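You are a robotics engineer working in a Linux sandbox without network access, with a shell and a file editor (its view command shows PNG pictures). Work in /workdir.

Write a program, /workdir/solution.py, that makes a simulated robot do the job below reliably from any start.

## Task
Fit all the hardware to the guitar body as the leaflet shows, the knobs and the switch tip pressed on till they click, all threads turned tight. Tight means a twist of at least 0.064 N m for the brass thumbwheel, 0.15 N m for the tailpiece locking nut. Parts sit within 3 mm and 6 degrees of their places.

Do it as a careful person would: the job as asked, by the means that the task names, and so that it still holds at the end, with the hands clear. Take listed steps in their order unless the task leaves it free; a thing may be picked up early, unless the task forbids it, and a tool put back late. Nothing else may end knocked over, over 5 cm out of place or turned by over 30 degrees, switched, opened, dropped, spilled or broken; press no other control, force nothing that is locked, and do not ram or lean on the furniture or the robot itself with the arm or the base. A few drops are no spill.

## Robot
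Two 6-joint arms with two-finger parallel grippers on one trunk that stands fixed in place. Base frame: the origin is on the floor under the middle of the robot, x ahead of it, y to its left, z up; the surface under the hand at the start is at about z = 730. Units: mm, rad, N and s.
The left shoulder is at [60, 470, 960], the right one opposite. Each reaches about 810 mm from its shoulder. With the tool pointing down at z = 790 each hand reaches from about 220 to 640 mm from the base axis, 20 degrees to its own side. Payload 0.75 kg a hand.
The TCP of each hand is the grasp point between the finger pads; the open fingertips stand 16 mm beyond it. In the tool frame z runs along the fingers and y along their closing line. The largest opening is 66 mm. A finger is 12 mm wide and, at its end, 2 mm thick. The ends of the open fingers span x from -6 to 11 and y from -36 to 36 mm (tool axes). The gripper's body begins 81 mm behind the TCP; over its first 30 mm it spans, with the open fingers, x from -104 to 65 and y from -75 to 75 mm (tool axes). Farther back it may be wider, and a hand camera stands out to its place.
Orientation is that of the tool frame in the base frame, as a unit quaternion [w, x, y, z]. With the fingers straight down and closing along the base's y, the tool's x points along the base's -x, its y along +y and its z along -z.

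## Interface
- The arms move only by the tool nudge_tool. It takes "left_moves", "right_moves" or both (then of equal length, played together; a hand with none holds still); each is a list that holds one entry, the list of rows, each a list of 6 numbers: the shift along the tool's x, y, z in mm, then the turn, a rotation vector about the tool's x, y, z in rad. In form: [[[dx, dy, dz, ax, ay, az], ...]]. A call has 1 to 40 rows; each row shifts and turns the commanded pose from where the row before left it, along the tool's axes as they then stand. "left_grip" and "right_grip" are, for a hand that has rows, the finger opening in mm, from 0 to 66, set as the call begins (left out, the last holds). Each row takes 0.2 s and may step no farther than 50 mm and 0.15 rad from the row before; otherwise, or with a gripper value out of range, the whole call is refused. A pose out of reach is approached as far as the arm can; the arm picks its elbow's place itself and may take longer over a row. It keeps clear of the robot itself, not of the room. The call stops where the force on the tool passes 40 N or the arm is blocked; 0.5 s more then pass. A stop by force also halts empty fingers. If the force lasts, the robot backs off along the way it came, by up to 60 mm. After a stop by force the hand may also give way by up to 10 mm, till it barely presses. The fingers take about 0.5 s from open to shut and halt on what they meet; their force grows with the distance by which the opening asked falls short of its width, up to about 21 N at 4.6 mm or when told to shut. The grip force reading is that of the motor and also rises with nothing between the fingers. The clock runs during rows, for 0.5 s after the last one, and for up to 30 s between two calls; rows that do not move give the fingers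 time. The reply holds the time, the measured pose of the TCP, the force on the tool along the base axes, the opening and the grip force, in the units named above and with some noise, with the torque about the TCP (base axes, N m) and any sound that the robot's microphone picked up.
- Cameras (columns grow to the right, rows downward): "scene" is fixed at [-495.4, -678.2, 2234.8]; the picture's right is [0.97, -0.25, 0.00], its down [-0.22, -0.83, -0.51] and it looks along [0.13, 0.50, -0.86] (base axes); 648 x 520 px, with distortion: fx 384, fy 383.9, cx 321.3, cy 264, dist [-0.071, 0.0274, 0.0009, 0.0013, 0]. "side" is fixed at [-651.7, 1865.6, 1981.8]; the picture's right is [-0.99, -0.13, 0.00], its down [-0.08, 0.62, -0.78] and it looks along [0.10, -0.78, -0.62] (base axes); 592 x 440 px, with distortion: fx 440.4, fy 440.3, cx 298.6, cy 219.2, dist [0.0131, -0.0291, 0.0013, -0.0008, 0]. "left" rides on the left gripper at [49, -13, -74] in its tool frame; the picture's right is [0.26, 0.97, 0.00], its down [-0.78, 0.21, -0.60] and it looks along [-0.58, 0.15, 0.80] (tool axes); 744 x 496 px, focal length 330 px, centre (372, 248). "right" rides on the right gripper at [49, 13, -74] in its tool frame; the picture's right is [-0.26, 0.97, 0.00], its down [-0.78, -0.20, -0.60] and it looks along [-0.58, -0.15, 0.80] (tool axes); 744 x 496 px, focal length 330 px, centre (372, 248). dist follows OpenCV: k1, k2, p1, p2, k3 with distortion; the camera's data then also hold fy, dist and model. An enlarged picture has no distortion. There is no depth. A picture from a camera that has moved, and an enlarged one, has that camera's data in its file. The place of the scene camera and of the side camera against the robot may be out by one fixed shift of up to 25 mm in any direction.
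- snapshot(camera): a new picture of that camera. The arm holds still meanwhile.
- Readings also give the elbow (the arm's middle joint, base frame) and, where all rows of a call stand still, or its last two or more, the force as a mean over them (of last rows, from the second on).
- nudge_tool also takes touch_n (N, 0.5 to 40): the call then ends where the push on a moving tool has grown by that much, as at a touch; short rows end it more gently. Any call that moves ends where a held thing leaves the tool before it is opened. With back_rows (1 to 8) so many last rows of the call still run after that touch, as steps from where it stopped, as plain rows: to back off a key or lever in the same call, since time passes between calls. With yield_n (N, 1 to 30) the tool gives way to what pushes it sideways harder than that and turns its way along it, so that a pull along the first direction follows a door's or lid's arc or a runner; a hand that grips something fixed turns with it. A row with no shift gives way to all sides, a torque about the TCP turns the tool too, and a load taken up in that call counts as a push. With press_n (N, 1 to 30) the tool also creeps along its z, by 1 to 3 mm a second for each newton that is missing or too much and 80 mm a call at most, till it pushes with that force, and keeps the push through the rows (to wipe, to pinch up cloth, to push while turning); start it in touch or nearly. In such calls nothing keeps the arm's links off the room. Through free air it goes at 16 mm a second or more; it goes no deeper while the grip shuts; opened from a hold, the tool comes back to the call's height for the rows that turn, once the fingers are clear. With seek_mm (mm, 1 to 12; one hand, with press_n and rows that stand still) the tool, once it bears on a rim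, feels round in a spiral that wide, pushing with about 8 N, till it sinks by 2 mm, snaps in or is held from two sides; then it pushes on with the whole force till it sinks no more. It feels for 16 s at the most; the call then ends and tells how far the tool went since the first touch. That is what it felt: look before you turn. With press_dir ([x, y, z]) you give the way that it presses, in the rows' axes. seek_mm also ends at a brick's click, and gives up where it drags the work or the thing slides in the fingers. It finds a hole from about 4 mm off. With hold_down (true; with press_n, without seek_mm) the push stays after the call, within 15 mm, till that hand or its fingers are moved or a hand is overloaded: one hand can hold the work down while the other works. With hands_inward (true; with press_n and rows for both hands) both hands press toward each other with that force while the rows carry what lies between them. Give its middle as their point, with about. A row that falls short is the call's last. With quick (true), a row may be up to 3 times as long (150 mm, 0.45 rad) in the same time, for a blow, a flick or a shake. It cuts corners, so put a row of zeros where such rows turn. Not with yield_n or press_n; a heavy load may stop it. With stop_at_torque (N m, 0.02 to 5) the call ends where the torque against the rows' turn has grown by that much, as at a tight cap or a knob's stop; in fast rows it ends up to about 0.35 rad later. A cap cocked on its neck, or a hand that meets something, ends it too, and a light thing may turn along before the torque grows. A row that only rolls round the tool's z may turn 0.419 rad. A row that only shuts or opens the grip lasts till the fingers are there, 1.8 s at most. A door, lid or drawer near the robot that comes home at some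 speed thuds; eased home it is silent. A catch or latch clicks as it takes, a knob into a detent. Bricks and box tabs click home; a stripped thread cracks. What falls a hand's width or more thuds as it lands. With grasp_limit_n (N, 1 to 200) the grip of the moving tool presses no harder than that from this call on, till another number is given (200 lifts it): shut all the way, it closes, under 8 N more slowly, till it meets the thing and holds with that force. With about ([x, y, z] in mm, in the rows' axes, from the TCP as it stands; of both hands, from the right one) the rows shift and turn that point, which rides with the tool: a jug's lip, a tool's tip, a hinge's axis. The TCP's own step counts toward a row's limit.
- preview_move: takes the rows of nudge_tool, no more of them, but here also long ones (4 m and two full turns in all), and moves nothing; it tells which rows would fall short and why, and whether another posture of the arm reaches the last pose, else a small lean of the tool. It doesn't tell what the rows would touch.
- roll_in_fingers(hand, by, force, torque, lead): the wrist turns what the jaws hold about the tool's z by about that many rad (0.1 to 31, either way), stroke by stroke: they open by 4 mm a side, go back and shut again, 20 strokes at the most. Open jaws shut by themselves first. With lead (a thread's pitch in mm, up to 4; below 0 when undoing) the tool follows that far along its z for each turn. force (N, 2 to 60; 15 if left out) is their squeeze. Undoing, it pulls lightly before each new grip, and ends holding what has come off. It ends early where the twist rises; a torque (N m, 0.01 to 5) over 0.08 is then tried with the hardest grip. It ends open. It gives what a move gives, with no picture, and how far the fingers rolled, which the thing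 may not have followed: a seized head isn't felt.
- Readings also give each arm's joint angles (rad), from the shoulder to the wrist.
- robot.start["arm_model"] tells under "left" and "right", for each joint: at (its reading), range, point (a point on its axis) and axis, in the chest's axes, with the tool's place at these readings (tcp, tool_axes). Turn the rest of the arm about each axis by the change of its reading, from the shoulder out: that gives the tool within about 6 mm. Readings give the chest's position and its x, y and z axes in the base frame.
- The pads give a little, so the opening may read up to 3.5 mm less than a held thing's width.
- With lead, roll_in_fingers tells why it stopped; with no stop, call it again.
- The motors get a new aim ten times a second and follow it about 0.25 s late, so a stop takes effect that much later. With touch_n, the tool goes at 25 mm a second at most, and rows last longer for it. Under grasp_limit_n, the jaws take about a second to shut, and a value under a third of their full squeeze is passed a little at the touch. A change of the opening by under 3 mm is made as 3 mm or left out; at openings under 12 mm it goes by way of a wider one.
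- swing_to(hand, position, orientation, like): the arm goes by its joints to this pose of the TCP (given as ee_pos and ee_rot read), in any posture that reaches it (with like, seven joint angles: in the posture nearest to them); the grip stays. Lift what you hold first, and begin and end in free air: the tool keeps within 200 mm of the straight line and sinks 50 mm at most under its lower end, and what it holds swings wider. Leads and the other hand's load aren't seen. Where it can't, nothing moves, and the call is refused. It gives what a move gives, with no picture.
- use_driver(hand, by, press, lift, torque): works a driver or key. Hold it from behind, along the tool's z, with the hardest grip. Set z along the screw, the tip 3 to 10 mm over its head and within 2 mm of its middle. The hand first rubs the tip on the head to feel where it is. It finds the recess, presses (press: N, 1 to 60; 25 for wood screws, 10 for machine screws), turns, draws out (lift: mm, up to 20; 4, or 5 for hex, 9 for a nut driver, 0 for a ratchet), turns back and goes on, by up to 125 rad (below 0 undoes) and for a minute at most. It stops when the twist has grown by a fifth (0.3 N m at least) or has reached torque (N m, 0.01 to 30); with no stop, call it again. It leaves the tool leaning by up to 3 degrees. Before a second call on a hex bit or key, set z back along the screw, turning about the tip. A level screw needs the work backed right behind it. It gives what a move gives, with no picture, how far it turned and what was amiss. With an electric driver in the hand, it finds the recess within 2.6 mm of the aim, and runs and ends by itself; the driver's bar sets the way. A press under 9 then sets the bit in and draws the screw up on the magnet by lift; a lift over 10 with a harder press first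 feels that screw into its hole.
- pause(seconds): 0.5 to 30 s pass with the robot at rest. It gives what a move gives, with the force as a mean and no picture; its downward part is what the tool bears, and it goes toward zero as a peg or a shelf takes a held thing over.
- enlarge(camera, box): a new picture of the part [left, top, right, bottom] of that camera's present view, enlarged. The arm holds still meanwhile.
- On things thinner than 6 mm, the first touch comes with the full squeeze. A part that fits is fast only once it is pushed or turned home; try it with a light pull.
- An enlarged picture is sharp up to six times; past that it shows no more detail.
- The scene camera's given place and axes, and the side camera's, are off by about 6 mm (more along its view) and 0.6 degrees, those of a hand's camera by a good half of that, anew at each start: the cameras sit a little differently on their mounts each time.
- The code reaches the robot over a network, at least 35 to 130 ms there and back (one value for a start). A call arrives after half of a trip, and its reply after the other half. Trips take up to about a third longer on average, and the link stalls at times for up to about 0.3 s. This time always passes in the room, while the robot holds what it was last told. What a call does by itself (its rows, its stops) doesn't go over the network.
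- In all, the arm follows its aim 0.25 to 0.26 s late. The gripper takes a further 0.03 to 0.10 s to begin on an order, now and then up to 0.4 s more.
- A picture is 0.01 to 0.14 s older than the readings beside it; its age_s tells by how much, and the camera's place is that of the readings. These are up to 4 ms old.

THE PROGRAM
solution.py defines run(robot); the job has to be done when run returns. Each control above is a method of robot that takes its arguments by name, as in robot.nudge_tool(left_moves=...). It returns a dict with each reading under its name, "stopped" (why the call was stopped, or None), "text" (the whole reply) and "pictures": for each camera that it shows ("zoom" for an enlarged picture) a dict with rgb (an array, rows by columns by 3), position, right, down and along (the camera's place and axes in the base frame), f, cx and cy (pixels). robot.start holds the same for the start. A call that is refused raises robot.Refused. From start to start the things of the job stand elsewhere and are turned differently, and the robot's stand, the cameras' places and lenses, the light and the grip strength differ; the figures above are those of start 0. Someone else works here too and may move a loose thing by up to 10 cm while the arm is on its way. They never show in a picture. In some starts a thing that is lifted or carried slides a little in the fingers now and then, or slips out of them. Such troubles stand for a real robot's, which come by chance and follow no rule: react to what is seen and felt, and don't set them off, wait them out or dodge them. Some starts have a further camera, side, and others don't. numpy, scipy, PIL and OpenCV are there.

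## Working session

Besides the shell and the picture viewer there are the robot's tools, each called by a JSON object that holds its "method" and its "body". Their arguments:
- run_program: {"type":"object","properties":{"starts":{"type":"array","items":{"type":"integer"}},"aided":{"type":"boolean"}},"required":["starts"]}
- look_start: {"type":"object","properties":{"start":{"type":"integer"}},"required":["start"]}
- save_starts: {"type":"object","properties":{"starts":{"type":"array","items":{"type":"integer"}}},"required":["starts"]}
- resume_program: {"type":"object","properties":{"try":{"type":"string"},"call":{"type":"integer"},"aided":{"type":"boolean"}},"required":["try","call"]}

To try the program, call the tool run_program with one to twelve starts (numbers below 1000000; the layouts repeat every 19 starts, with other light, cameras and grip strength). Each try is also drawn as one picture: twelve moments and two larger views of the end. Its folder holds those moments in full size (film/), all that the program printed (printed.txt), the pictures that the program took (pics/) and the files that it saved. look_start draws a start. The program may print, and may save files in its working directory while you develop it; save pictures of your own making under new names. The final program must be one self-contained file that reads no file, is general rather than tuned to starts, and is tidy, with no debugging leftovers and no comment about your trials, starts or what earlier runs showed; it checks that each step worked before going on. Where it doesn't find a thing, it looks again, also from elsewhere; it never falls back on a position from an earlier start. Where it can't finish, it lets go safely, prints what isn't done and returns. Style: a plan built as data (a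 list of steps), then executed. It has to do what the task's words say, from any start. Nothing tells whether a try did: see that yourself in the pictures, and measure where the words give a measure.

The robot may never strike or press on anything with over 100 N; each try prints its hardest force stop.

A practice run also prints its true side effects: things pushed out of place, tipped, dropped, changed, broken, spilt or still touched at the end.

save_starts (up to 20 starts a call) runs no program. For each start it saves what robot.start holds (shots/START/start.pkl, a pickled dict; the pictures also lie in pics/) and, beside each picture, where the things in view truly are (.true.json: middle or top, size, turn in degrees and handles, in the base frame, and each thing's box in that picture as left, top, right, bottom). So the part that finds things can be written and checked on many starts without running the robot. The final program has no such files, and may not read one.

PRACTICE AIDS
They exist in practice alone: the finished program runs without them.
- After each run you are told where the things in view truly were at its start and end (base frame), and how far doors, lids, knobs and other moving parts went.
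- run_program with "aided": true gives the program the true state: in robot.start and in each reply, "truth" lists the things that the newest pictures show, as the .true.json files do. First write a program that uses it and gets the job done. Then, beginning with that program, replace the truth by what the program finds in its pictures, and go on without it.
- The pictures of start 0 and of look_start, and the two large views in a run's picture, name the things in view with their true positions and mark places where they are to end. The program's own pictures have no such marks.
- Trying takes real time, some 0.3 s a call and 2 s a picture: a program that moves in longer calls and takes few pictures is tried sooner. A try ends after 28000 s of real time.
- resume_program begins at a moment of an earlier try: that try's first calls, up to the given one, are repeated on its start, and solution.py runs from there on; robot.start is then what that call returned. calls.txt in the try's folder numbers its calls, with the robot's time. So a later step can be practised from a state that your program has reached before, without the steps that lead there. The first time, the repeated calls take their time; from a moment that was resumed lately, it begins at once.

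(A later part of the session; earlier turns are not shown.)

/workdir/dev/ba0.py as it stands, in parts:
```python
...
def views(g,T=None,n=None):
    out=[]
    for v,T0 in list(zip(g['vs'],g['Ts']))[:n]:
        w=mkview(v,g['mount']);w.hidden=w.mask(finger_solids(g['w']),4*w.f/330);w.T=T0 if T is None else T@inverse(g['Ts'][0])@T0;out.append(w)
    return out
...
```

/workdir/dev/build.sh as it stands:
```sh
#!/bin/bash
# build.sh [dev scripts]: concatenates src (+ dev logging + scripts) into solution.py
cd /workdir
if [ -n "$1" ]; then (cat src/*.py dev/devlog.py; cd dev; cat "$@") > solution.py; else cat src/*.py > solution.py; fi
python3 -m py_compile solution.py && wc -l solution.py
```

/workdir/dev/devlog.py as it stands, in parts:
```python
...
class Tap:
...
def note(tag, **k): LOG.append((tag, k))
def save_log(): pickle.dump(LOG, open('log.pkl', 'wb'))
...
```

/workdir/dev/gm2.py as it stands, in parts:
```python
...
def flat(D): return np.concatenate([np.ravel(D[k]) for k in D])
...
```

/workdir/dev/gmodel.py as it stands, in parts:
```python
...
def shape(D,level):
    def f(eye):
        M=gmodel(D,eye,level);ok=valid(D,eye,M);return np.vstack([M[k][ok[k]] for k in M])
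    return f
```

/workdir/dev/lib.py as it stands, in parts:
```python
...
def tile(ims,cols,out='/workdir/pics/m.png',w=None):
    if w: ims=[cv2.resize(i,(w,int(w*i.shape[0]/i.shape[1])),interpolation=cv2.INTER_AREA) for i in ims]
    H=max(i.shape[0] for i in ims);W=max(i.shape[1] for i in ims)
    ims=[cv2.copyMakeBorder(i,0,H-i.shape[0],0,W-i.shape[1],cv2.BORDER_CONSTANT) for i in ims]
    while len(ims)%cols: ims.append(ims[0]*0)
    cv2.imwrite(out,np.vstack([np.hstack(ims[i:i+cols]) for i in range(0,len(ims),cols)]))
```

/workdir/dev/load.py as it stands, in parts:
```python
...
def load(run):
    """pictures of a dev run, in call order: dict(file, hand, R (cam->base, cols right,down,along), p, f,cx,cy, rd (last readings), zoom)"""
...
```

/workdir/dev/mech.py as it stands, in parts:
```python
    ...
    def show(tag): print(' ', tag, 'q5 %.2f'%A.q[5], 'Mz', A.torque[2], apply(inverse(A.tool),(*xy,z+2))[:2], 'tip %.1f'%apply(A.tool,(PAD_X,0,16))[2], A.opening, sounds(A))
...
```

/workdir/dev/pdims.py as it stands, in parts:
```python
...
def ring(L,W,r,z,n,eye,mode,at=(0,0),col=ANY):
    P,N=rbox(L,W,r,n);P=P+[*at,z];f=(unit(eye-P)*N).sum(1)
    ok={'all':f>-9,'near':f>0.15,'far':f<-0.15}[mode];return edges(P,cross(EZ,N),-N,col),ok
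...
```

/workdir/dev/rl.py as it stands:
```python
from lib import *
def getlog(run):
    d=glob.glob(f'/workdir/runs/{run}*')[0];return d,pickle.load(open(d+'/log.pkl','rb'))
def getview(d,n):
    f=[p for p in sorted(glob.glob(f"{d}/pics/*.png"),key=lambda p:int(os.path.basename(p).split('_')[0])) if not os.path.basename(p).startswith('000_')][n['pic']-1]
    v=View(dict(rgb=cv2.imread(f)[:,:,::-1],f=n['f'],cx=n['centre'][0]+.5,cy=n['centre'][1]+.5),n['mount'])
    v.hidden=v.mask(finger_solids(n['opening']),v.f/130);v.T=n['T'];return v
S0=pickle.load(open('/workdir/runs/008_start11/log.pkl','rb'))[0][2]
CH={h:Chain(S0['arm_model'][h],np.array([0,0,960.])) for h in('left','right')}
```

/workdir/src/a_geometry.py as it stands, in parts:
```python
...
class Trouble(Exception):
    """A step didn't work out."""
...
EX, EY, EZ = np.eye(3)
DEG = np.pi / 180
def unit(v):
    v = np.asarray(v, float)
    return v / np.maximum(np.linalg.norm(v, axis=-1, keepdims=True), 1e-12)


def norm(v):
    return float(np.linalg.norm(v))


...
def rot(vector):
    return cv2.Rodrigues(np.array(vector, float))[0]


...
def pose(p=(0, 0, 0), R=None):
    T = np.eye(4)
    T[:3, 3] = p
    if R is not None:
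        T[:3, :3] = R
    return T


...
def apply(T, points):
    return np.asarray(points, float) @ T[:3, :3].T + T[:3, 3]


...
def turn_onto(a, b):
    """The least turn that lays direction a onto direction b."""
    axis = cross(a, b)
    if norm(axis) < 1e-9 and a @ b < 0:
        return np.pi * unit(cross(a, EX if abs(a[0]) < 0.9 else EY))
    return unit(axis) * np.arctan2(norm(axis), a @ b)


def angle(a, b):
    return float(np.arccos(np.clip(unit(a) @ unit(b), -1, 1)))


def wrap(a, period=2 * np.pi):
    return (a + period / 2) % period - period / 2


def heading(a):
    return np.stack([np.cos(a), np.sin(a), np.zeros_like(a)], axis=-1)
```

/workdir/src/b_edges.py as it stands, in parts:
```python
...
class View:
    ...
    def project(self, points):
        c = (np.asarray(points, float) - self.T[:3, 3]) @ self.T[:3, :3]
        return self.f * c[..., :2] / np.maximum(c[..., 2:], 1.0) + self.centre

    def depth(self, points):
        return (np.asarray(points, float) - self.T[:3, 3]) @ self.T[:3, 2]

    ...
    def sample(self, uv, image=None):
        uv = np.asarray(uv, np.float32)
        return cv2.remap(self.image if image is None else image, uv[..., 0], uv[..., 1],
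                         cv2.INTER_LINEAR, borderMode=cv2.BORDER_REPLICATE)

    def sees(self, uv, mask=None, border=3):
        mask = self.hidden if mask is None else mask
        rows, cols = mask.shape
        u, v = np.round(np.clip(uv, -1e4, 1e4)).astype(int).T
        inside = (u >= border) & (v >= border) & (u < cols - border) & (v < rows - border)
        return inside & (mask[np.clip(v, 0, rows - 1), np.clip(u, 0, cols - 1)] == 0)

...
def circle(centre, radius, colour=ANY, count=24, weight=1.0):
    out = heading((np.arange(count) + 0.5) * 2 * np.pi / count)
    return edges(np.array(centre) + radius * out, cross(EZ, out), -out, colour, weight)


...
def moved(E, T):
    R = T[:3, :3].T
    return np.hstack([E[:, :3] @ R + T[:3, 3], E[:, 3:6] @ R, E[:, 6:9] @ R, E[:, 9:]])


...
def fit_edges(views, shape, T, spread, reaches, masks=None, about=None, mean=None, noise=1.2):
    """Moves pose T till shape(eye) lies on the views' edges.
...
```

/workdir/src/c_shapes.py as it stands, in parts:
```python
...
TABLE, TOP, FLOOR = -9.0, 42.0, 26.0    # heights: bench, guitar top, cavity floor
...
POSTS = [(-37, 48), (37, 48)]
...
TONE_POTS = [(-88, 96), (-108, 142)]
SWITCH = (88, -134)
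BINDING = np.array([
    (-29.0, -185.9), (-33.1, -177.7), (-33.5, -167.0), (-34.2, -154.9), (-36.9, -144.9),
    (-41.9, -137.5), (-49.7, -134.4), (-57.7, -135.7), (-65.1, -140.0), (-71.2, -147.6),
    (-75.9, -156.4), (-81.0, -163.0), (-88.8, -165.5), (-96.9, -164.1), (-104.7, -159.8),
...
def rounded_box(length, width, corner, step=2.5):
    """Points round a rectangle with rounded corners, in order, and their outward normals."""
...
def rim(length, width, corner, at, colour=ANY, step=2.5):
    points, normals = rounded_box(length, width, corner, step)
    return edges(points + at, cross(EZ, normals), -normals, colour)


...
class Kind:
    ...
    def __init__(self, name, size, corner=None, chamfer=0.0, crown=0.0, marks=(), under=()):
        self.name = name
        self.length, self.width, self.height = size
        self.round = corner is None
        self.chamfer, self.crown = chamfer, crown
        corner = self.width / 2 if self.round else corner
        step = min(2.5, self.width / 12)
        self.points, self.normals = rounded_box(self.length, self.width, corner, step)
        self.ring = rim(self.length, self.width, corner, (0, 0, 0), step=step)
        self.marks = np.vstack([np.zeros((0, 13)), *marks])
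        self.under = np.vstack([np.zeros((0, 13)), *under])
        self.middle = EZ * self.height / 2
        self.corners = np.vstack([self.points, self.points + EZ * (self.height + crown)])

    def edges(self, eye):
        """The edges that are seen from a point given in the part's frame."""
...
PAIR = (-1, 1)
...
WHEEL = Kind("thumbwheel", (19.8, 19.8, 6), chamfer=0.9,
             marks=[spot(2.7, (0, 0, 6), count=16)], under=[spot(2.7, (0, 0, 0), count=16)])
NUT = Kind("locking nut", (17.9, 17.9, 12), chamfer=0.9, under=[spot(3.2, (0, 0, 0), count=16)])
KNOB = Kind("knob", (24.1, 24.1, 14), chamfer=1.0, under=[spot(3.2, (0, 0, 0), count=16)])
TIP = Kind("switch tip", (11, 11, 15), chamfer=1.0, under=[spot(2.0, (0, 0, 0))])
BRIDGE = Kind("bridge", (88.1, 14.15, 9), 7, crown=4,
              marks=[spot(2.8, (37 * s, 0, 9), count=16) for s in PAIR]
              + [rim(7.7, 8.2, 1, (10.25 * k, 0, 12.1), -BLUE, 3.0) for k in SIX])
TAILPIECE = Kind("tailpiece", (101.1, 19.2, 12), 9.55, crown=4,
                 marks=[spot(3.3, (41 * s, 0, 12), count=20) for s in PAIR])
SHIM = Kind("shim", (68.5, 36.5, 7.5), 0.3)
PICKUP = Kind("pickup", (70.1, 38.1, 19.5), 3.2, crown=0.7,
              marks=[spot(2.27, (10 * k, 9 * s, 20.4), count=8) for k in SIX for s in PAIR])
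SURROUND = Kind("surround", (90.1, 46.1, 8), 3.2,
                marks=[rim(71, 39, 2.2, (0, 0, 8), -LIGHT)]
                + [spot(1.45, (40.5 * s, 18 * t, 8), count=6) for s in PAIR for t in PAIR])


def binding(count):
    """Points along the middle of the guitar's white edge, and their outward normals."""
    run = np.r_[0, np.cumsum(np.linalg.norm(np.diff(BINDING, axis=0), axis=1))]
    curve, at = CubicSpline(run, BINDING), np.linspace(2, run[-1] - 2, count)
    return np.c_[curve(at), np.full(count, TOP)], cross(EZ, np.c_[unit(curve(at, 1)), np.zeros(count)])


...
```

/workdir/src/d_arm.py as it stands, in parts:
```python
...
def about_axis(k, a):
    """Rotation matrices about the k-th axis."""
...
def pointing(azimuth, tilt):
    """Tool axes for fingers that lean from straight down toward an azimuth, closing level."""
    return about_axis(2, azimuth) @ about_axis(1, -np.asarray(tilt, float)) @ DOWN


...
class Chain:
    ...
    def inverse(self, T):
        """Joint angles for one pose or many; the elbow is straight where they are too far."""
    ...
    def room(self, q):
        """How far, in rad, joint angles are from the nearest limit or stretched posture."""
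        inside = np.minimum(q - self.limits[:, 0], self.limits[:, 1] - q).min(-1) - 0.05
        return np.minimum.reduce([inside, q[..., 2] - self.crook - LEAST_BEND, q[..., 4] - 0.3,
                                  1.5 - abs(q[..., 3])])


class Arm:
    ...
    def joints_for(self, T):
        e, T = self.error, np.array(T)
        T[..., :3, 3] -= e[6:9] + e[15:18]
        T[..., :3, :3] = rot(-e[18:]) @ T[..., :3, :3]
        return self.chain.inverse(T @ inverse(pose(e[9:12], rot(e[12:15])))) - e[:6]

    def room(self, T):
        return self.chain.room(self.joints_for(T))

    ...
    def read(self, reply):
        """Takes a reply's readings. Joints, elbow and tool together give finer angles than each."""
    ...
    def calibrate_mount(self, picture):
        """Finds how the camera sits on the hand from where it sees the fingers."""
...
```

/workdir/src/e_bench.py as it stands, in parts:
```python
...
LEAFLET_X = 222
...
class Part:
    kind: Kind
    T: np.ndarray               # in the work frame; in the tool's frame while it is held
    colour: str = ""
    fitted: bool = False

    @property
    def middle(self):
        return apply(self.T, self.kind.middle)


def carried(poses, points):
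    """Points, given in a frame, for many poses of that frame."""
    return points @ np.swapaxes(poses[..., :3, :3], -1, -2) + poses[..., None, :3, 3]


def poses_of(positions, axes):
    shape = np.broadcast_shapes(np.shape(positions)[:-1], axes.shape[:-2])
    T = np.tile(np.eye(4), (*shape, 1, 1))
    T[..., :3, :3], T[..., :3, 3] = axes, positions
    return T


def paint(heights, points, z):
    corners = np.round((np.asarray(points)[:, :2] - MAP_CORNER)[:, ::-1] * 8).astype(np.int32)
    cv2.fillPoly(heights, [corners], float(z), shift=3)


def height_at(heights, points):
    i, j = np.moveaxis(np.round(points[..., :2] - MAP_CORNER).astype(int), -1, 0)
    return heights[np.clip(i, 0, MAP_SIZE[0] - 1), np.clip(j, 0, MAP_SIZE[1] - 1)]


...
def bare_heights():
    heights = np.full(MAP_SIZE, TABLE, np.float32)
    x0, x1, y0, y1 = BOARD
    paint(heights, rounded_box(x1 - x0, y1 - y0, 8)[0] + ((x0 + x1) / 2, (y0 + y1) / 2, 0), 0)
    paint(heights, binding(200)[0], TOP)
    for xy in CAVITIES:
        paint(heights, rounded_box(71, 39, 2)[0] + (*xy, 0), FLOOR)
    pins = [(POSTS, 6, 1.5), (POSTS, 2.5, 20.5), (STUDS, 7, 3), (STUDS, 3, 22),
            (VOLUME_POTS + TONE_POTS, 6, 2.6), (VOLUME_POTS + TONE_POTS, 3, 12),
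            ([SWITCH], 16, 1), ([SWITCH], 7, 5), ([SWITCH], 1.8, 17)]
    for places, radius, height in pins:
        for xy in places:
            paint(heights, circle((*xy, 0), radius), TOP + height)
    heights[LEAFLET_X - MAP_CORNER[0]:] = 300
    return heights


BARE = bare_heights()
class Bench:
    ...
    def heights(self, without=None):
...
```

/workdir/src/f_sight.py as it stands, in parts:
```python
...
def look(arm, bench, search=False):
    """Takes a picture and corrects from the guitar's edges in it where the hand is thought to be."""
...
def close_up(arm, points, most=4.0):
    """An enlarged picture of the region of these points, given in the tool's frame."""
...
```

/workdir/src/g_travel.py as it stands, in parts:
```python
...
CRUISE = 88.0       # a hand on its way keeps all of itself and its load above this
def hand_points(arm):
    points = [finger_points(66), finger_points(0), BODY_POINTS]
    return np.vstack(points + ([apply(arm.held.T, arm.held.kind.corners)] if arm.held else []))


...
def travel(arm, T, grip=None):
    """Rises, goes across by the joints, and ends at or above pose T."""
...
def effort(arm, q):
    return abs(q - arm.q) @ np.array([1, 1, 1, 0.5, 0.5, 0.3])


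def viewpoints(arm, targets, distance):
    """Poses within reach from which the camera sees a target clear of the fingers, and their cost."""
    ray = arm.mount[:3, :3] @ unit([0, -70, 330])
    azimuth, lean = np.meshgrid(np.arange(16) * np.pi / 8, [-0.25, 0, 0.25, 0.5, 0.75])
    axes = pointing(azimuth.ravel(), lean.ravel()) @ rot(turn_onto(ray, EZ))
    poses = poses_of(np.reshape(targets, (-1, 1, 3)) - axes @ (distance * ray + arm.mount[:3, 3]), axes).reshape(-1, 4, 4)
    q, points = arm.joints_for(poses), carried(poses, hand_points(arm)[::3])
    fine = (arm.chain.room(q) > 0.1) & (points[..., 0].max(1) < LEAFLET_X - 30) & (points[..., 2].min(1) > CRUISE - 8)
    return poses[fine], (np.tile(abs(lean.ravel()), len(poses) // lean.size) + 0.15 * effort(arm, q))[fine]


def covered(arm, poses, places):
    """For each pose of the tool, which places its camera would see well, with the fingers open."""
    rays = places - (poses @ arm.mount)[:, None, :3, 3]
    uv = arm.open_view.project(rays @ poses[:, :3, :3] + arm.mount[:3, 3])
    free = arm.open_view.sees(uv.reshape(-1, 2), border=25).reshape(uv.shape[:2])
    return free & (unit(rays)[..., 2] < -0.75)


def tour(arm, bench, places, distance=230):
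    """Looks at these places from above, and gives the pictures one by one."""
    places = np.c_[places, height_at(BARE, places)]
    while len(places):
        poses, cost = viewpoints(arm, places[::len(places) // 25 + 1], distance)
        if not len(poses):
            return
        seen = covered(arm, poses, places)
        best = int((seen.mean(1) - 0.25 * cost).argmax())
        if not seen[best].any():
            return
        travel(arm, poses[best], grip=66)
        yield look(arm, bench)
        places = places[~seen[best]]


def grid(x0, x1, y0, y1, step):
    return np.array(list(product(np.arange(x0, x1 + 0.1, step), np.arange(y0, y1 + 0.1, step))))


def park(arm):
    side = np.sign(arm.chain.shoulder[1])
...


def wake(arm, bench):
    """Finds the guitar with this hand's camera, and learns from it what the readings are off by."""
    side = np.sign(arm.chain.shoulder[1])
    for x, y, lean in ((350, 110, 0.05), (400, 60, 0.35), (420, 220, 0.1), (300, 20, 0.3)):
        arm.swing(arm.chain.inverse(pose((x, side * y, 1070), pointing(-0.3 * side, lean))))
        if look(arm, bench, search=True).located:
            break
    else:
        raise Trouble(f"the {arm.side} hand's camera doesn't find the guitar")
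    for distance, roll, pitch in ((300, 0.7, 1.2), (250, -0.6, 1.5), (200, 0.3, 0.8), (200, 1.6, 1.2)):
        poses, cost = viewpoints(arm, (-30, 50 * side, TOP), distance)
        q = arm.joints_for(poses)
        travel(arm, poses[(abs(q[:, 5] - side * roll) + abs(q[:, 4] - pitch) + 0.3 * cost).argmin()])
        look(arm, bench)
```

View /workdir/pics/m.png

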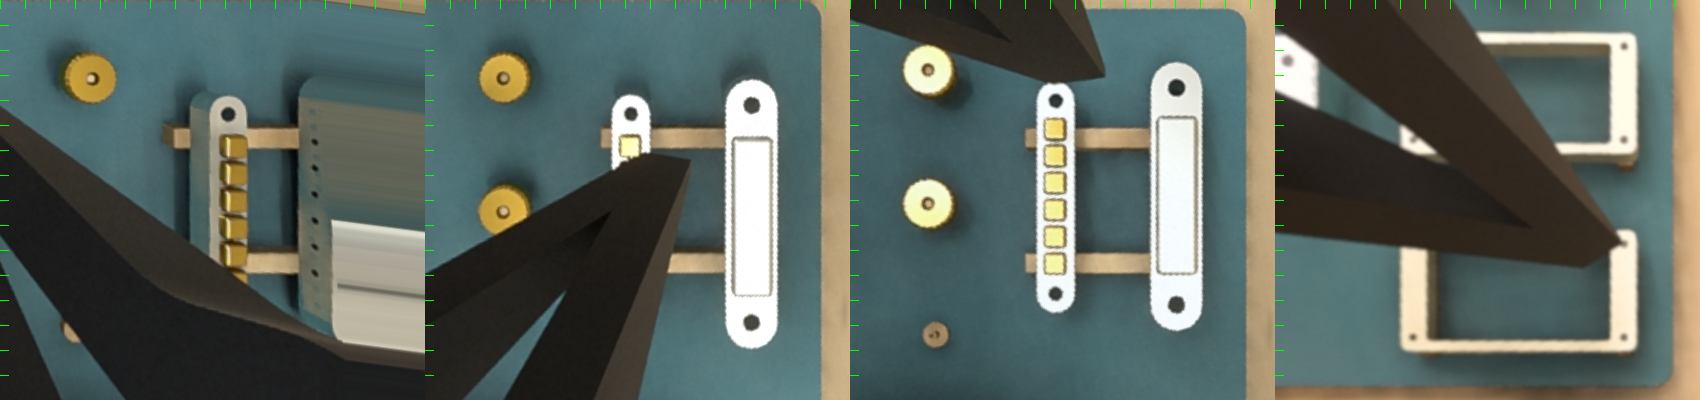

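```bash
cd /workdir; python3 - <<'E'
s=open('src/c_shapes.py').read()
s=s.replace("SWITCH = (88, -134)\n","SWITCH = (88, -134)\nPEGS = [(33, 236), (33, 288), (33, 340)]\nBARS = [(104, 265, 68, 8), (104, 315, 68, 8)] + [(101 + x, y, 8, 46) for x in (-40, 40) for y in (-258, -334)]\n")
s=s.replace('''        self.corners = np.vstack([self.points, self.points + EZ * (self.height + crown)])
''','''        self.corners = np.vstack([self.points, self.points + EZ * (self.height + crown)])
        self.skin = np.vstack([self.corners, self.points * 0.4, self.points + self.middle])
''')
s=s.replace('''def binding(count):''','''KINDS = [WHEEL, NUT, KNOB, TIP, BRIDGE, TAILPIECE, SHIM, PICKUP, SURROUND]
CAPS = [NUT, KNOB, TIP]     # these have their hole in one end only


def binding(count):''').replace("for s in PAIR for t in PAIR])\n\n\nKINDS","for s in PAIR for t in PAIR])\nKINDS")
open('src/c_shapes.py','w').write(s)
s=open('src/e_bench.py').read()
s=s.replace('''    pins = [(POSTS''','''    for x, y, length, width in BARS:
        paint(heights, rounded_box(length, width, 0.1)[0] + (x, y, 0), 7)
    for xy in PEGS:
        paint(heights, circle((*xy, 0), 5), 7)
    pins = [(POSTS''')
s=s.replace('''    fitted: bool = False
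''','''    fitted: bool = False
    merit: float = 0.0          # how well it was recognised
''')
open('src/e_bench.py','w').write(s)
E
cat > src/h_find.py <<'E'
# ----------------------------------------------------------------------------
# Recognising loose parts in pictures.
# ----------------------------------------------------------------------------
CELL = 1.25
ON_SIDE = about_axis(1, np.pi / 2)
LEANS = np.array([np.eye(3)] + [rot(heading(a * np.pi / 6) * t * DEG) for t in range(4, 45, 4) for a in np.arange(12.0)])


def settled(kind, middle, axes, heights):
    """The pose, with about these axes, in which a part with its middle over this place lies lowest."""
    axes = LEANS @ axes
    skin = (kind.skin - kind.middle) @ np.swapaxes(axes, 1, 2)
    level = (height_at(heights, skin + middle) - skin[..., 2]).max(1)
    best = int((level + 0.6 * (np.arange(len(level)) > 0)).argmin())
    return pose(np.r_[middle[:2], level[best]] - axes[best] @ kind.middle, axes[best])


def doubled(x, y):
    """Directions as unit vectors of twice their angle, so that opposite ones are alike."""
    return unit(np.stack([x * x - y * y, 2 * x * y], -1).reshape(*x.shape[:2], -1, 2).sum(-2))


def edge_map(view, level):
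    """The picture's edges as if they lay at this level, seen from above; and the map's corner."""
    eye = view.T[:3, 3]
    ticks = np.arange(-1, 1, CELL / (eye[2] - level)) * min(eye[2] - level, 300) / (eye[2] - level) * (eye[2] - level)
    ticks = np.arange(ticks[0], -ticks[0], CELL)
    x, y = np.meshgrid(eye[0] + ticks, eye[1] + ticks, indexing="ij")
    places = np.dstack([x, y, np.full_like(x, level)])
    uv = view.project(places)
    seen = view.sees(uv.reshape(-1, 2), border=5).reshape(x.shape) & (x < LEAFLET_X) & (y > -520)
    across, along = np.gradient(view.sample(uv), axis=(0, 1))
    size = np.sqrt((across ** 2 + along ** 2).sum(-1))
    found = doubled(across, along) * (np.clip((size - 3) / 9, 0, 1) * seen)[..., None]
    return cv2.GaussianBlur(found.astype(np.float32), (0, 0), 0.8), places[0, 0]


def outlines(kind):
    """The ways a part may lie: its axes, its outline from above, and the height of that."""
    top = np.vstack([kind.ring, kind.marks if kind is not WHEEL else kind.ring[:0]])
    yield [about_axis(2, a * DEG) for a in range(0, 180, 180 if kind.round else 6)], np.eye(3), top, kind.height
    if kind in CAPS:
        side = rim(kind.height, kind.width, 1.0, (0, 0, 0), step=1.2)
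        yield [about_axis(2, a * DEG) for a in range(0, 180, 20)], ON_SIDE, side, kind.width * 0.6


def guesses(view, kind, edge_maps, ground):
    """Poses at which a part's outline matches the edges best."""
    for (found, corner), (yaws, face, outline, height) in product(edge_maps, outlines(kind)):
        eye, half = view.T[:3, 3], int(kind.length * 0.62 / CELL) + 3
        scale = (eye[2] - corner[2]) / (eye[2] - corner[2] + 8 - height)
        scores = []
        for yaw in yaws:
            E = moved(outline, pose(R=yaw))
            pattern = np.zeros((2 * half + 1, 2 * half + 1, 2), np.float32)
            i, j = np.round(E[:, :2] * scale / CELL).astype(int).T + half
            np.add.at(pattern, (i, j), doubled(E[:, None, 6], E[:, None, 7])[:, 0] / len(E))
            scores.append(cv2.matchTemplate(found, pattern, cv2.TM_CCORR))
        best, which = np.max(scores, axis=0), np.argmax(scores, axis=0)
        peaks = np.argwhere((best == cv2.dilate(best, np.ones((9, 9)))) & (best > 0.2))
        for i, j in sorted(peaks, key=lambda p: -best[tuple(p)])[:8 if kind.round else 3]:
            place = corner + CELL * np.array([i + half, j + half, 0])
            T = pose(place)
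            for _ in range(2):
                T = settled(kind, place, yaws[which[i, j]] @ face, ground)
                top = apply(T, kind.middle)[2] + (height / 2 if face is not ON_SIDE else 0)
                place = eye + (place - eye) * (top - eye[2]) / (place[2] - eye[2])
            if abs(top - corner[2]) < 24:
                yield best[i, j], settled(kind, place, yaws[which[i, j]] @ face, ground)


def behind_guitar(view):
    mask = view.hidden.copy()
    outline = binding(100)[0]
    cv2.fillPoly(mask, [np.clip(view.project(outline), -2e4, 2e4).round().astype(np.int32)], 1)
    return mask if view.depth(outline).min() > 5 else view.hidden


def fit_part(views, kind, T, ground, reaches, mean=None):
    """Fits a resting part to the views. It is free to lean where the ground under it isn't flat."""
    middle = apply(T, kind.middle)
    uneven = np.ptp(height_at(ground, apply(T, kind.skin - kind.middle) - T[:3, 3] + middle)) > 1
    lean = 0.1 if uneven else 0.01
    masks = [view.low_hidden if middle[2] < FLOOR else view.hidden for view in views]
    return fit_edges(views, kind.edges, T, [4, 4, 2 if uneven else 0.7, lean, lean, 0.25], reaches, masks, middle, mean)


def tint(views, points):
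    """The median colour of these points in the views."""
    seen = [view.sample(view.project(points)[None])[0][view.sees(view.project(points))] for view in views]
    seen = np.vstack(seen)
    return np.median(seen, axis=0) if len(seen) else np.ones(3)


def overlap(a, b):
    boxes = [cv2.convexHull(apply(p.T, p.kind.corners)[:, :2].astype(np.float32)) for p in (a, b)]
    return cv2.intersectConvexConvex(*boxes)[0] / min(cv2.contourArea(box) for box in boxes)


def recognise(views, bench, kinds=KINDS):
    """The loose parts that these views show."""
    ground, tried = bench.heights(), []
    for view in views:
        view.low_hidden = behind_guitar(view)
    for view in views:
        edge_maps = [edge_map(view, 8)]
        for kind in kinds:
            for score, T in guesses(view, kind, edge_maps, ground):
                middle = apply(T, kind.middle)
                if any(p.kind is kind and norm(p.middle - middle) < 3 and abs(p.T[:3, 2] @ T[:3, 2]) > 0.95
                       and (kind.round or abs(p.T[:3, 0] @ T[:3, 0]) > 0.98) for p in tried):
                    continue
                near = [v for v in views if v.sees(v.project([middle]), border=-20 * 0)[0] and unit(v.T[:3, 3] - middle)[2] > 0.6] or [view]
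                fit = fit_part(near, kind, T, ground, (6, 4, 3, 2))
                part = Part(kind, fit.T, merit=fit.support)
                part.fit, part.score, part.n, part.guess = fit, score, len(near), T
                part.tint = tint(near, apply(fit.T, kind.points * 0.6 + kind.middle * 2))
                tried.append(part)
    return tried
E
cat > dev/det.py <<'E'
from rl import *
import pickle,time
TR=pickle.load(open('/workdir/dev/TRUTH.pkl','rb'))
NAME={'thumb':WHEEL,'nut':NUT,'knob':KNOB,'tip':TIP,'bridge':BRIDGE,'tailpiece bar':TAILPIECE,'shim':SHIM,'nickel':PICKUP,'surround':SURROUND}
def kind_of(t): return [k for w,k in NAME.items() if w in t['name']][0]
def tours(run):
    d,L=getlog(run);V={n[1]['pic']:n[1] for n in L if n[0]=='view'};K={n[1]['pic']:n[1] for n in L if n[0]=='look'}
    a=[n[1]['pic'] for n in L if n[0]=='tour'];b=[n[1]['pic'] for n in L if n[0]=='tourend']
    for i,j in zip(a,b):
        vs=[]
        for p in range(i+1,j+1):
            v=getview(d,V[p]);v.T=K[p]['T'];v.pic=p;vs.append(v)
        yield V[j]['side'],vs
RUNS=[os.path.basename(d) for d in sorted(glob.glob('/workdir/runs/02[123]_*'))]
E
cat > /tmp/t.py <<'E'
from det import *
for run in RUNS[1:2]:
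    s=int(run.split('start')[1])%19
    for side,vs in tours(run):
        t=time.time();P=recognise(vs,Bench());print(run,side,len(P),'%.1f s'%(time.time()-t))
        for p in sorted(P,key=lambda p:-p.merit)[:24]:
            tr=min(TR[s],key=lambda t:norm(t['c']-p.middle))
            ok=kind_of(tr) is p.kind and norm(tr['c']-p.middle)<6
            print('OK' if ok else '  ',p.kind.name[:6],p.middle.round().astype(int),'tilt %.0f'%np.degrees(angle(p.T[:3,2],EZ)),'sup %.2f sc %.2f n%d seen %.2f'%(p.merit,p.score,p.n,p.fit.seen),tr['name'][-6:],(p.middle-tr['c']).round(1) if ok else int(norm(tr['c']-p.middle)))
E
cd dev; PYTHONPATH=$PYTHONPATH:. python3 /tmp/t.py
```

```text
021_start5 left 242 13.2 s
OK bridge [ 83 290  12] tilt 0 sup 0.96 sc 0.45 n3 seen 0.75 bridge [-0.1 -0.1 -1.5]
OK tailpi [129 290  13] tilt 3 sup 0.96 sc 0.77 n2 seen 1.00 ce bar [ 0.3 -0.1 -1.6]
OK switch [-43 389  -4] tilt 90 sup 0.87 sc 0.49 n3 seen 1.00 ch tip [-0.2 -0.1 -0.4]
OK knob [-165  268    7] tilt 6 sup 0.86 sc 0.70 n1 seen 1.00 e knob [-0.1 -0.5 -0.3]
   switch [130 267  19] tilt 86 sup 0.85 sc 0.39 n2 seen 1.00 ce bar 23
OK lockin [-15 385  -1] tilt 90 sup 0.83 sc 0.48 n3 seen 1.00 ng nut [-0.3 -0.2 -0.6]
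OK lockin [-19 276   6] tilt 0 sup 0.83 sc 0.91 n3 seen 1.00 ng nut [0.2 0.  0.2]
OK thumbw [ 33 288  10] tilt 1 sup 0.82 sc 0.92 n3 seen 0.91 bwheel [ 0.1 -0.1  0.4]
OK knob [-85 386  -2] tilt 0 sup 0.79 sc 0.58 n4 seen 0.86 e knob [ 0.  -0.1  0. ]
OK thumbw [ 33 340  10] tilt 2 sup 0.79 sc 0.93 n4 seen 0.96 bwheel [-0.  -0.1 -0.1]
   switch [ 82 265  13] tilt 4 sup 0.78 sc 0.65 n2 seen 1.00 bridge 24
OK knob [-168  360    8] tilt 1 sup 0.77 sc 0.56 n3 seen 0.82 e knob [ 0.3 -0.2  0.6]
OK knob [-96 336   7] tilt 0 sup 0.77 sc 0.90 n3 seen 1.00 e knob [ 0.1 -0.1  0.4]
   bridge [ 83 300  12] tilt 0 sup 0.76 sc 0.58 n3 seen 0.72 bridge 10
   switch [ 84 275  11] tilt 12 sup 0.76 sc 0.52 n3 seen 0.83 bridge 14
   switch [ 83 285  11] tilt 0 sup 0.75 sc 0.58 n3 seen 1.00 bridge 5
   switch [ 83 316  12] tilt 4 sup 0.75 sc 0.64 n3 seen 0.93 bridge 25
   bridge [ 83 280  12] tilt 0 sup 0.75 sc 0.40 n3 seen 0.76 bridge 10
   knob [130 272  19] tilt 87 sup 0.75 sc 0.53 n2 seen 1.00 ce bar 18
   knob [130 307  19] tilt 87 sup 0.74 sc 0.54 n2 seen 1.00 ce bar 17
   shim [138 282  12] tilt 3 sup 0.74 sc 0.61 n2 seen 1.00 ce bar 12
   switch [ 84 284  10] tilt 0 sup 0.73 sc 0.52 n3 seen 1.00 bridge 6
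   shim [138 293  12] tilt 5 sup 0.73 sc 0.55 n2 seen 1.00 ce bar 10
   switch [ 85 294  10] tilt 0 sup 0.73 sc 0.56 n3 seen 0.92 bridge 5
021_start5 right 288 17.3 s
OK surrou [ 101 -334   12] tilt 2 sup 0.99 sc 0.66 n2 seen 0.77 rround [-0.1  0.2  0.5]
OK pickup [ 128 -403    1] tilt 0 sup 0.92 sc 0.44 n3 seen 0.92 pickup [-0.5  0.2 -0.4]
OK surrou [ 101 -258   12] tilt 0 sup 0.86 sc 0.73 n1 seen 1.00 rround [-0.  -0.1  0.6]
OK pickup [  -9 -258   10] tilt 0 sup 0.84 sc 0.74 n2 seen 0.80 pickup [-0.1  0.1 -0.3]
OK shim [-110 -258    5] tilt 1 sup 0.80 sc 0.92 n4 seen 0.78 p shim [ 0.3 -0.3  1. ]
OK shim [-160 -364    4] tilt 1 sup 0.80 sc 0.82 n3 seen 1.00 p shim [0.1 0.2 0.4]
   shim [ 101 -334    6] tilt 1 sup 0.71 sc 0.75 n2 seen 0.83 rround 5
   pickup [ 118 -402    1] tilt 0 sup 0.64 sc 0.45 n3 seen 0.93 pickup 10
   switch [  61 -318   12] tilt 94 sup 0.62 sc 0.39 n1 seen 1.00 rround 42
   pickup [ 138 -403    1] tilt 0 sup 0.61 sc 0.38 n3 seen 0.91 pickup 9
   lockin [ 140 -319   10] tilt 94 sup 0.60 sc 0.39 n2 seen 0.93 rround 41
   tailpi [-189 -283   -4] tilt 0 sup 0.59 sc 0.45 n3 seen 0.74 p shim 83
   bridge [ 105 -361    8] tilt 30 sup 0.58 sc 0.47 n3 seen 0.87 rround 27
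   pickup [ -19 -258    9] tilt 1 sup 0.58 sc 0.27 n2 seen 0.79 pickup 10
   lockin [ 140 -242   10] tilt 94 sup 0.58 sc 0.40 n2 seen 1.00 rround 42
   lockin [ 131 -514    0] tilt 90 sup 0.57 sc 0.51 n1 seen 1.00 pickup 111
   pickup [ 102 -257    5] tilt 7 sup 0.57 sc 0.45 n1 seen 1.00 rround 6
   knob [ 136 -270   19] tilt 69 sup 0.57 sc 0.45 n2 seen 1.00 rround 38
   tailpi [-189 -280   -4] tilt 0 sup 0.56 sc 0.50 n3 seen 0.74 p shim 82
   switch [  61 -349   13] tilt 86 sup 0.56 sc 0.43 n3 seen 0.81 rround 42
   surrou [ 110 -257    9] tilt 5 sup 0.56 sc 0.59 n2 seen 0.78 rround 9
   tailpi [-189 -274   -4] tilt 0 sup 0.56 sc 0.47 n3 seen 0.75 p shim 81
   lockin [ 106 -377    1] tilt 99 sup 0.55 sc 0.44 n3 seen 0.97 pickup 34
   switch [ 141 -273   13] tilt 74 sup 0.55 sc 0.40 n2 seen 1.00 rround 42
```

```bash
cd /workdir; cat > /tmp/t.py <<'E'
from det import *
import sys
cv2.setNumThreads(1)
out=[]
for run in RUNS[int(sys.argv[1])::2]:
    s=int(run.split('start')[1])%19
    for side,vs in tours(run):
        P=recognise(vs,Bench())
        for p in P:
            sidep=apply(p.T,p.kind.points+p.kind.middle*0.8); nrm=p.kind.normals@p.T[:3,:3].T; cols=[]
            for v in vs:
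                ok=((unit(v.T[:3,3]-sidep)*nrm).sum(1)>0.25)&v.sees(v.project(sidep))
                if ok.any(): cols.append(v.sample(v.project(sidep[ok])[None])[0])
            wall=np.median(np.vstack(cols),0) if cols else None
            out.append(dict(run=run,s=s,side=side,kind=p.kind.name,T=p.T,sup=p.merit,score=p.score,n=p.n,seen=p.fit.seen,count=p.fit.count,tint=p.tint,wall=wall,guess=p.guess))
pickle.dump(out,open('/tmp/cand%s.pkl'%sys.argv[1],'wb'))
E
cd dev; export OMP_NUM_THREADS=1 OPENBLAS_NUM_THREADS=1; (PYTHONPATH=$PYTHONPATH:. python3 /tmp/t.py 0 &  PYTHONPATH=$PYTHONPATH:. python3 /tmp/t.py 1; wait); 
cat > /tmp/u.py <<'E'
from det import *
Cn=pickle.load(open('/tmp/cand0.pkl','rb'))+pickle.load(open('/tmp/cand1.pkl','rb'))
KN={k.name:k for k in KINDS}
from collections import defaultdict
stat=defaultdict(list)
for run in RUNS:
  for side in('left','right'):
    c=[x for x in Cn if x['run']==run and x['side']==side]
    if not c: continue
    s=c[0]['s']
    for x in c: x['p']=Part(KN[x['kind']],x['T'])
    for t in TR[s]:
        if (t['c'][1]>0)!=(side=='left'): continue
        m=[x for x in c if x['p'].kind is kind_of(t) and norm(x['p'].middle-t['c'])<4.5 and abs(wrap(np.degrees(angle(x['T'][:3,2],EZ))-t['tilt'],180))<20]
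        if not m: print('MISS',run,t['name'],t['c'],t['tilt']); continue
        b=max(m,key=lambda x:x['sup']); stat[b['kind']].append((b['sup'],b['score'],b['seen'],norm((b['p'].middle-t['c'])[:2]),abs(wrap(np.degrees(angle(b['T'][:3,2],EZ))-t['tilt'],180))))
for k,v in stat.items():
    v=np.array(v);print(k,len(v),'sup',np.sort(v[:,0])[:4],'score',np.sort(v[:,1])[:4],'seen',np.sort(v[:,2])[:2],'err',np.sort(v[:,3])[-2:],np.sort(v[:,4])[-3:])
E
PYTHONPATH=$PYTHONPATH:. python3 /tmp/u.py
```

```text
MISS 022_start25 switch tip [-186.  157.   -2.] 180
MISS 022_start26 black tone knob [-179.   54.    3.] 31
MISS 022_start27 black tone knob [-184.  287.   -2.] 0
MISS 022_start28 black tone knob [-187.  176.   -2.] 0
MISS 022_start28 black tone knob [-187.   73.   -2.] 0
MISS 022_start29 tailpiece locking nut [-23. 379.   1.] 37
bridge 19 sup [0.87 0.89 0.89 0.89] score [0.39 0.44 0.45 0.46] seen [0.75 0.75] err [0.53 0.58] [6.09 6.27 6.53]
tailpiece 19 sup [0.88 0.95 0.96 0.96] score [0.63 0.64 0.66 0.69] seen [0.72 0.72] err [0.46 0.51] [3.17 3.37 4.76]
thumbwheel 38 sup [0.68 0.76 0.76 0.76] score [0.5  0.54 0.56 0.56] seen [0.76 0.77] err [0.54 0.56] [4.65 4.82 6.09]
locking nut 37 sup [0.37 0.61 0.66 0.66] score [0.46 0.46 0.48 0.48] seen [0.82 0.83] err [4.24 4.35] [0.6  1.22 1.56]
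knob 73 sup [0.53 0.62 0.67 0.69] score [0.33 0.38 0.43 0.5 ] seen [0.77 0.79] err [0.91 0.96] [4.83 5.63 6.49]
switch tip 14 sup [0.6  0.7  0.77 0.78] score [0.49 0.5  0.59 0.6 ] seen [0.75 0.89] err [0.82 0.98] [0.76 1.05 1.79]
shim 34 sup [0.71 0.74 0.76 0.77] score [0.57 0.58 0.6  0.64] seen [0.72 0.74] err [1.22 2.47] [1.89 2.49 2.8 ]
pickup 34 sup [0.74 0.76 0.84 0.85] score [0.38 0.41 0.44 0.46] seen [0.77 0.78] err [0.52 0.56] [1.06 1.09 1.25]
surround 34 sup [0.85 0.86 0.87 0.91] score [0.4  0.4  0.5  0.54] seen [0.73 0.73] err [0.28 0.49] [1.46 2.06 3.78]
```

```bash
cd /workdir; cat > /tmp/v.py <<'E'
from det import *
Cn=pickle.load(open('/tmp/cand0.pkl','rb'))+pickle.load(open('/tmp/cand1.pkl','rb'))
KN={k.name:k for k in KINDS}
for x in Cn: x['p']=Part(KN[x['kind']],x['T'])
cases=[]
for run in RUNS:
    s=int(run.split('start')[1])%19
    for t in TR[s]:
        if t['c'][1]<200: continue
        c=[x for x in Cn if x['run']==run and norm(x['p'].middle-t['c'])<8]
        m=[x for x in c if x['p'].kind is kind_of(t) and norm(x['p'].middle-t['c'])<2 and abs(wrap(np.degrees(angle(x['T'][:3,2],EZ))-t['tilt'],180))<20]
        b=max([x['sup'] for x in m] or [0]); o=max([x['sup'] for x in c if x['p'].kind is not kind_of(t)] or [0])
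        if (b<0.65 or o>b-0.05) and kind_of(t).round: cases.append((run,t,c)); print(run,t['name'],t['c'],t['tilt'],'%.2f'%b,[(x['kind'][:4],round(x['sup'],2),int(np.degrees(angle(x['T'][:3,2],EZ)))) for x in sorted(c,key=lambda x:-x['sup'])[:4]])
rows=[]
for run,t,c in cases[:10]:
    vs=next(tours(run))[1]; ims=[]
    for v in vs:
        uv=v.project([t['c']])
        if v.sees(uv)[0] and len(ims)<3:
            im=cv2.getRectSubPix(v.rgb[:,:,::-1].copy(),(60,60),tuple(uv[0])); ims.append(cv2.resize(im,None,fx=3,fy=3,interpolation=cv2.INTER_CUBIC))
    rows+=ims+[np.zeros((180,180,3),np.uint8)]*(3-len(ims))
tile(rows,6)
E
cd dev; PYTHONPATH=$PYTHONPATH:. python3 /tmp/v.py
```

```text
022_start25 white volume knob [-180.  215.    3.] 27 0.53 [('knob', 0.53, 24), ('lock', 0.47, 0), ('lock', 0.45, 117), ('knob', 0.42, 0)]
022_start26 tailpiece locking nut [ -9. 386.   0.] 90 0.00 [('lock', 0.66, 90), ('swit', 0.65, 89), ('lock', 0.64, 90), ('swit', 0.59, 0)]
022_start27 white volume knob [-129.  337.    7.] 0 0.62 [('knob', 0.62, 0), ('thum', 0.31, 0), ('lock', 0.3, 0), ('lock', 0.25, 0)]
022_start27 black tone knob [-184.  287.   -2.] 0 0.00 [('knob', 0.71, 18), ('lock', 0.35, 38), ('thum', 0.34, 0), ('thum', 0.29, 24)]
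022_start27 switch tip [-26. 242.   5.] 90 0.60 [('swit', 0.6, 90), ('lock', 0.51, 90), ('swit', 0.5, 0), ('lock', 0.4, 0)]
022_start29 tailpiece locking nut [-23. 379.   1.] 37 0.00 [('lock', 0.53, 89), ('swit', 0.51, 0), ('lock', 0.49, 0), ('knob', 0.48, 34)]
023_start31 tailpiece locking nut [-15. 352.   6.] 0 0.61 [('lock', 0.61, 0), ('thum', 0.54, 0), ('knob', 0.48, 0), ('swit', 0.45, 90)]
023_start33 tailpiece locking nut [  6. 387.   0.] 90 0.00 [('swit', 0.58, 89), ('swit', 0.55, 0), ('thum', 0.51, 0), ('lock', 0.5, 0)]
023_start35 white volume knob [-177.  253.    3.] 35 0.00 [('knob', 0.81, 34), ('lock', 0.53, 90), ('knob', 0.46, 90)]
023_start37 tailpiece locking nut [ 22. 389.   0.] 90 0.00 [('lock', 0.66, 90), ('swit', 0.59, 89), ('swit', 0.59, 89), ('swit', 0.56, 0)]
```

View /workdir/pics/m.png

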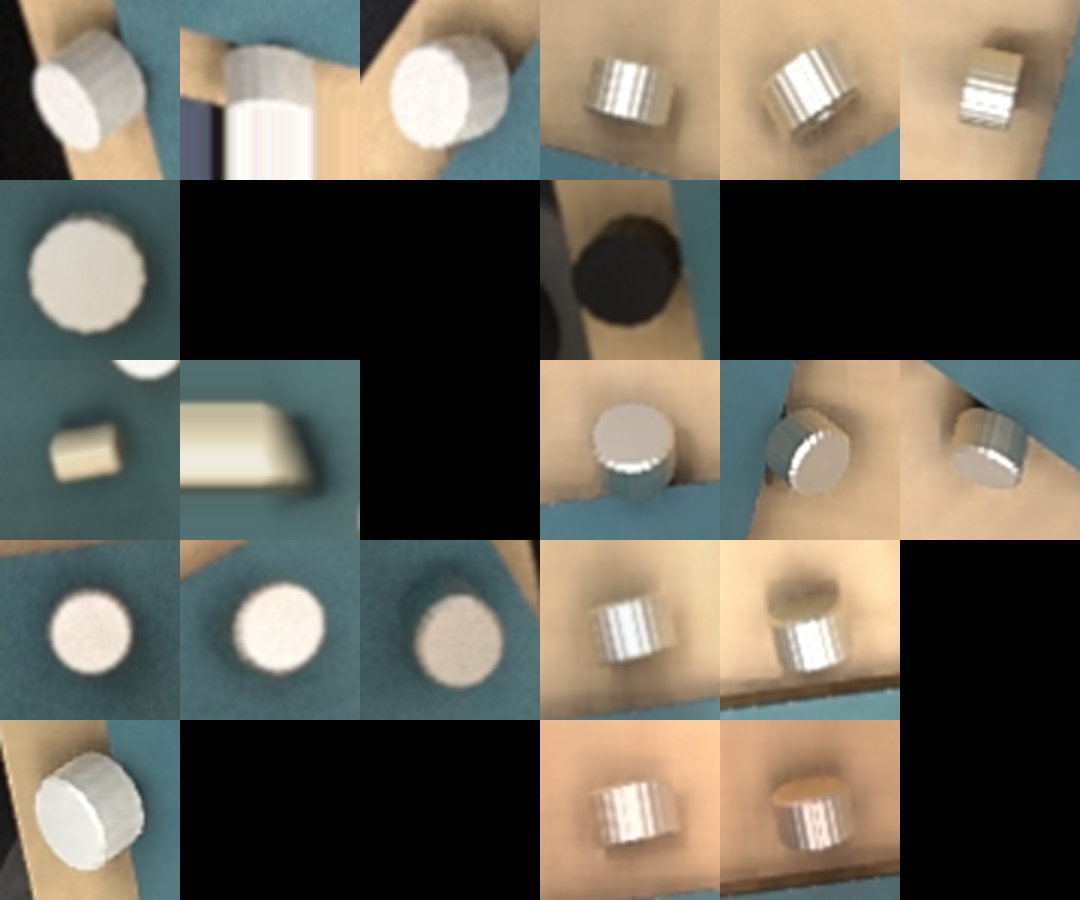

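```bash
cd /workdir; python3 - <<'E'
s=open('src/g_travel.py').read()
a=s.index('def viewpoints'); b=s.index('def grid')
s=s[:a]+'''def viewpoints(arm, targets, distance):
    """Poses within reach from which the camera sees a target clear of the fingers, and their cost."""
    ray = arm.mount[:3, :3] @ unit([0, -50, 330])
    azimuth, lean = np.meshgrid(np.arange(16) * np.pi / 8, [-0.25, 0, 0.25, 0.5, 0.7])
    axes = pointing(azimuth.ravel(), lean.ravel()) @ rot(turn_onto(ray, EZ))
    poses = poses_of(np.reshape(targets, (-1, 1, 3)) - axes @ (distance * ray + arm.mount[:3, 3]), axes).reshape(-1, 4, 4)
    points, sight = carried(poses, hand_points(arm)[::3]), poses[:, :3, :3] @ ray
    poses[:, :3, 3] += sight * (np.maximum(CRUISE - points[..., 2].min(1), 0) / sight[:, 2])[:, None]
    q = arm.joints_for(poses)
    fine = (arm.chain.room(q) > 0.1) & (points[..., 0].max(1) < LEAFLET_X - 30)
    return poses[fine], sight[fine], 0.15 * effort(arm, q[fine])


def unhidden(places, eyes):
    """Whether the guitar leaves the way from places to eyes free."""
    rays = eyes - places
    return height_at(BARE, places + rays * np.maximum(TOP - 1 - places[..., 2:], 0) / rays[..., 2:]) < np.maximum(
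        TOP - 1, places[..., 2] + 1)


def covered(arm, poses, places):
    """For each pose of the tool, which places its camera would see well, with the fingers open."""
    eyes = (poses @ arm.mount)[:, None, :3, 3]
    uv = arm.open_view.project((places - eyes) @ poses[:, :3, :3] + arm.mount[:3, 3])
    free = arm.open_view.sees(uv.reshape(-1, 2), border=25).reshape(uv.shape[:2])
    return free & (unit(eyes - places)[..., 2] > 0.75) & unhidden(places, eyes)


def tour(arm, bench, places, distance=230):
    """Looks at these places from above, and gives the pictures."""
    places, views = np.c_[places, height_at(BARE, places)], []
    while len(places):
        poses, sight, cost = viewpoints(arm, places[::len(places) // 25 + 1], distance)
        seen = covered(arm, poses, places)
        if not seen.any():
            break
        best = int((seen.mean(1) * (1.2 - cost.clip(0, 1) * 0.4 - (1 + sight[:, 2]))).argmax())
        travel(arm, poses[best], grip=66)
        views.append(look(arm, bench))
        places = places[~seen[best]]
    return views


def peer(arm, bench, middle, radius, way):
    """An enlarged picture of a place, looking as nearly as can be in the given direction."""
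    poses, sight, cost = viewpoints(arm, middle, 170)
    if not len(poses):
        raise Trouble(f"the {arm.side} hand can't look at {middle.round()}")
    hidden = ~unhidden(middle - 4 * EZ, (poses @ arm.mount)[:, :3, 3])
    travel(arm, poses[(cost - 6 * sight @ unit(way) + 3 * hidden).argmin()], grip=66)
    look(arm, bench)
    return close_up(arm, apply(inverse(arm.tool), middle + radius * np.vstack([np.eye(3), -np.eye(3)])))


'''+s[b:]
s=s.replace("poses, cost = viewpoints(arm, (-30, 50 * side, TOP), distance)","poses, _, cost = viewpoints(arm, (-30, 50 * side, TOP), distance)").replace("abs(q[:, 4] - pitch) + 0.3 * cost","abs(q[:, 4] - pitch) + cost")
open('src/g_travel.py','w').write(s)
E
cat > dev/x7.py <<'E'
VERBOSE = False
def body(robot):
    s = int(os.getcwd().split('start')[1]) % 19; TR = pickle.load(open('/workdir/dev/TRUTH.pkl','rb'))[s]
    bench = Bench(); A, R = Arm(robot,'left'), Arm(robot,'right')
    A.calibrate_mount(robot.start['pictures'][A.side]); park(R); wake(A, bench)
    zone = grid(-195,165,0,450,30); zone = zone[height_at(BARE, zone) < 20]
    n = robot.pic; note('tour', side=A.side, pic=n); vs = tour(A, bench, zone); note('tourend', side=A.side, pic=robot.pic); print(len(vs))
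    for t in TR:
        if t['c'][1] > 0 and ('tip' in t['name'] or 'nut' in t['name'] and t['c'][1]>340 or 'knob' in t['name'] and t['c'][2]<5):
            a = np.radians(t['yaw']) if t['tilt'] == 90 else 0.6
            for k in (0, np.pi if t['tilt'] == 90 else 2.0):
                z = peer(A, bench, t['c']+np.random.randn(3)*2, 25, heading(np.array(a+k))*0.85-EZ); note('peer', pic=z.pic, truth=t)
def run(robot):
    try: body(Tap(robot))
    except Exception: traceback.print_exc(file=__import__('sys').stdout)
    save_log()
E
dev/build.sh x7.py
```

```text
1248 solution.py
```

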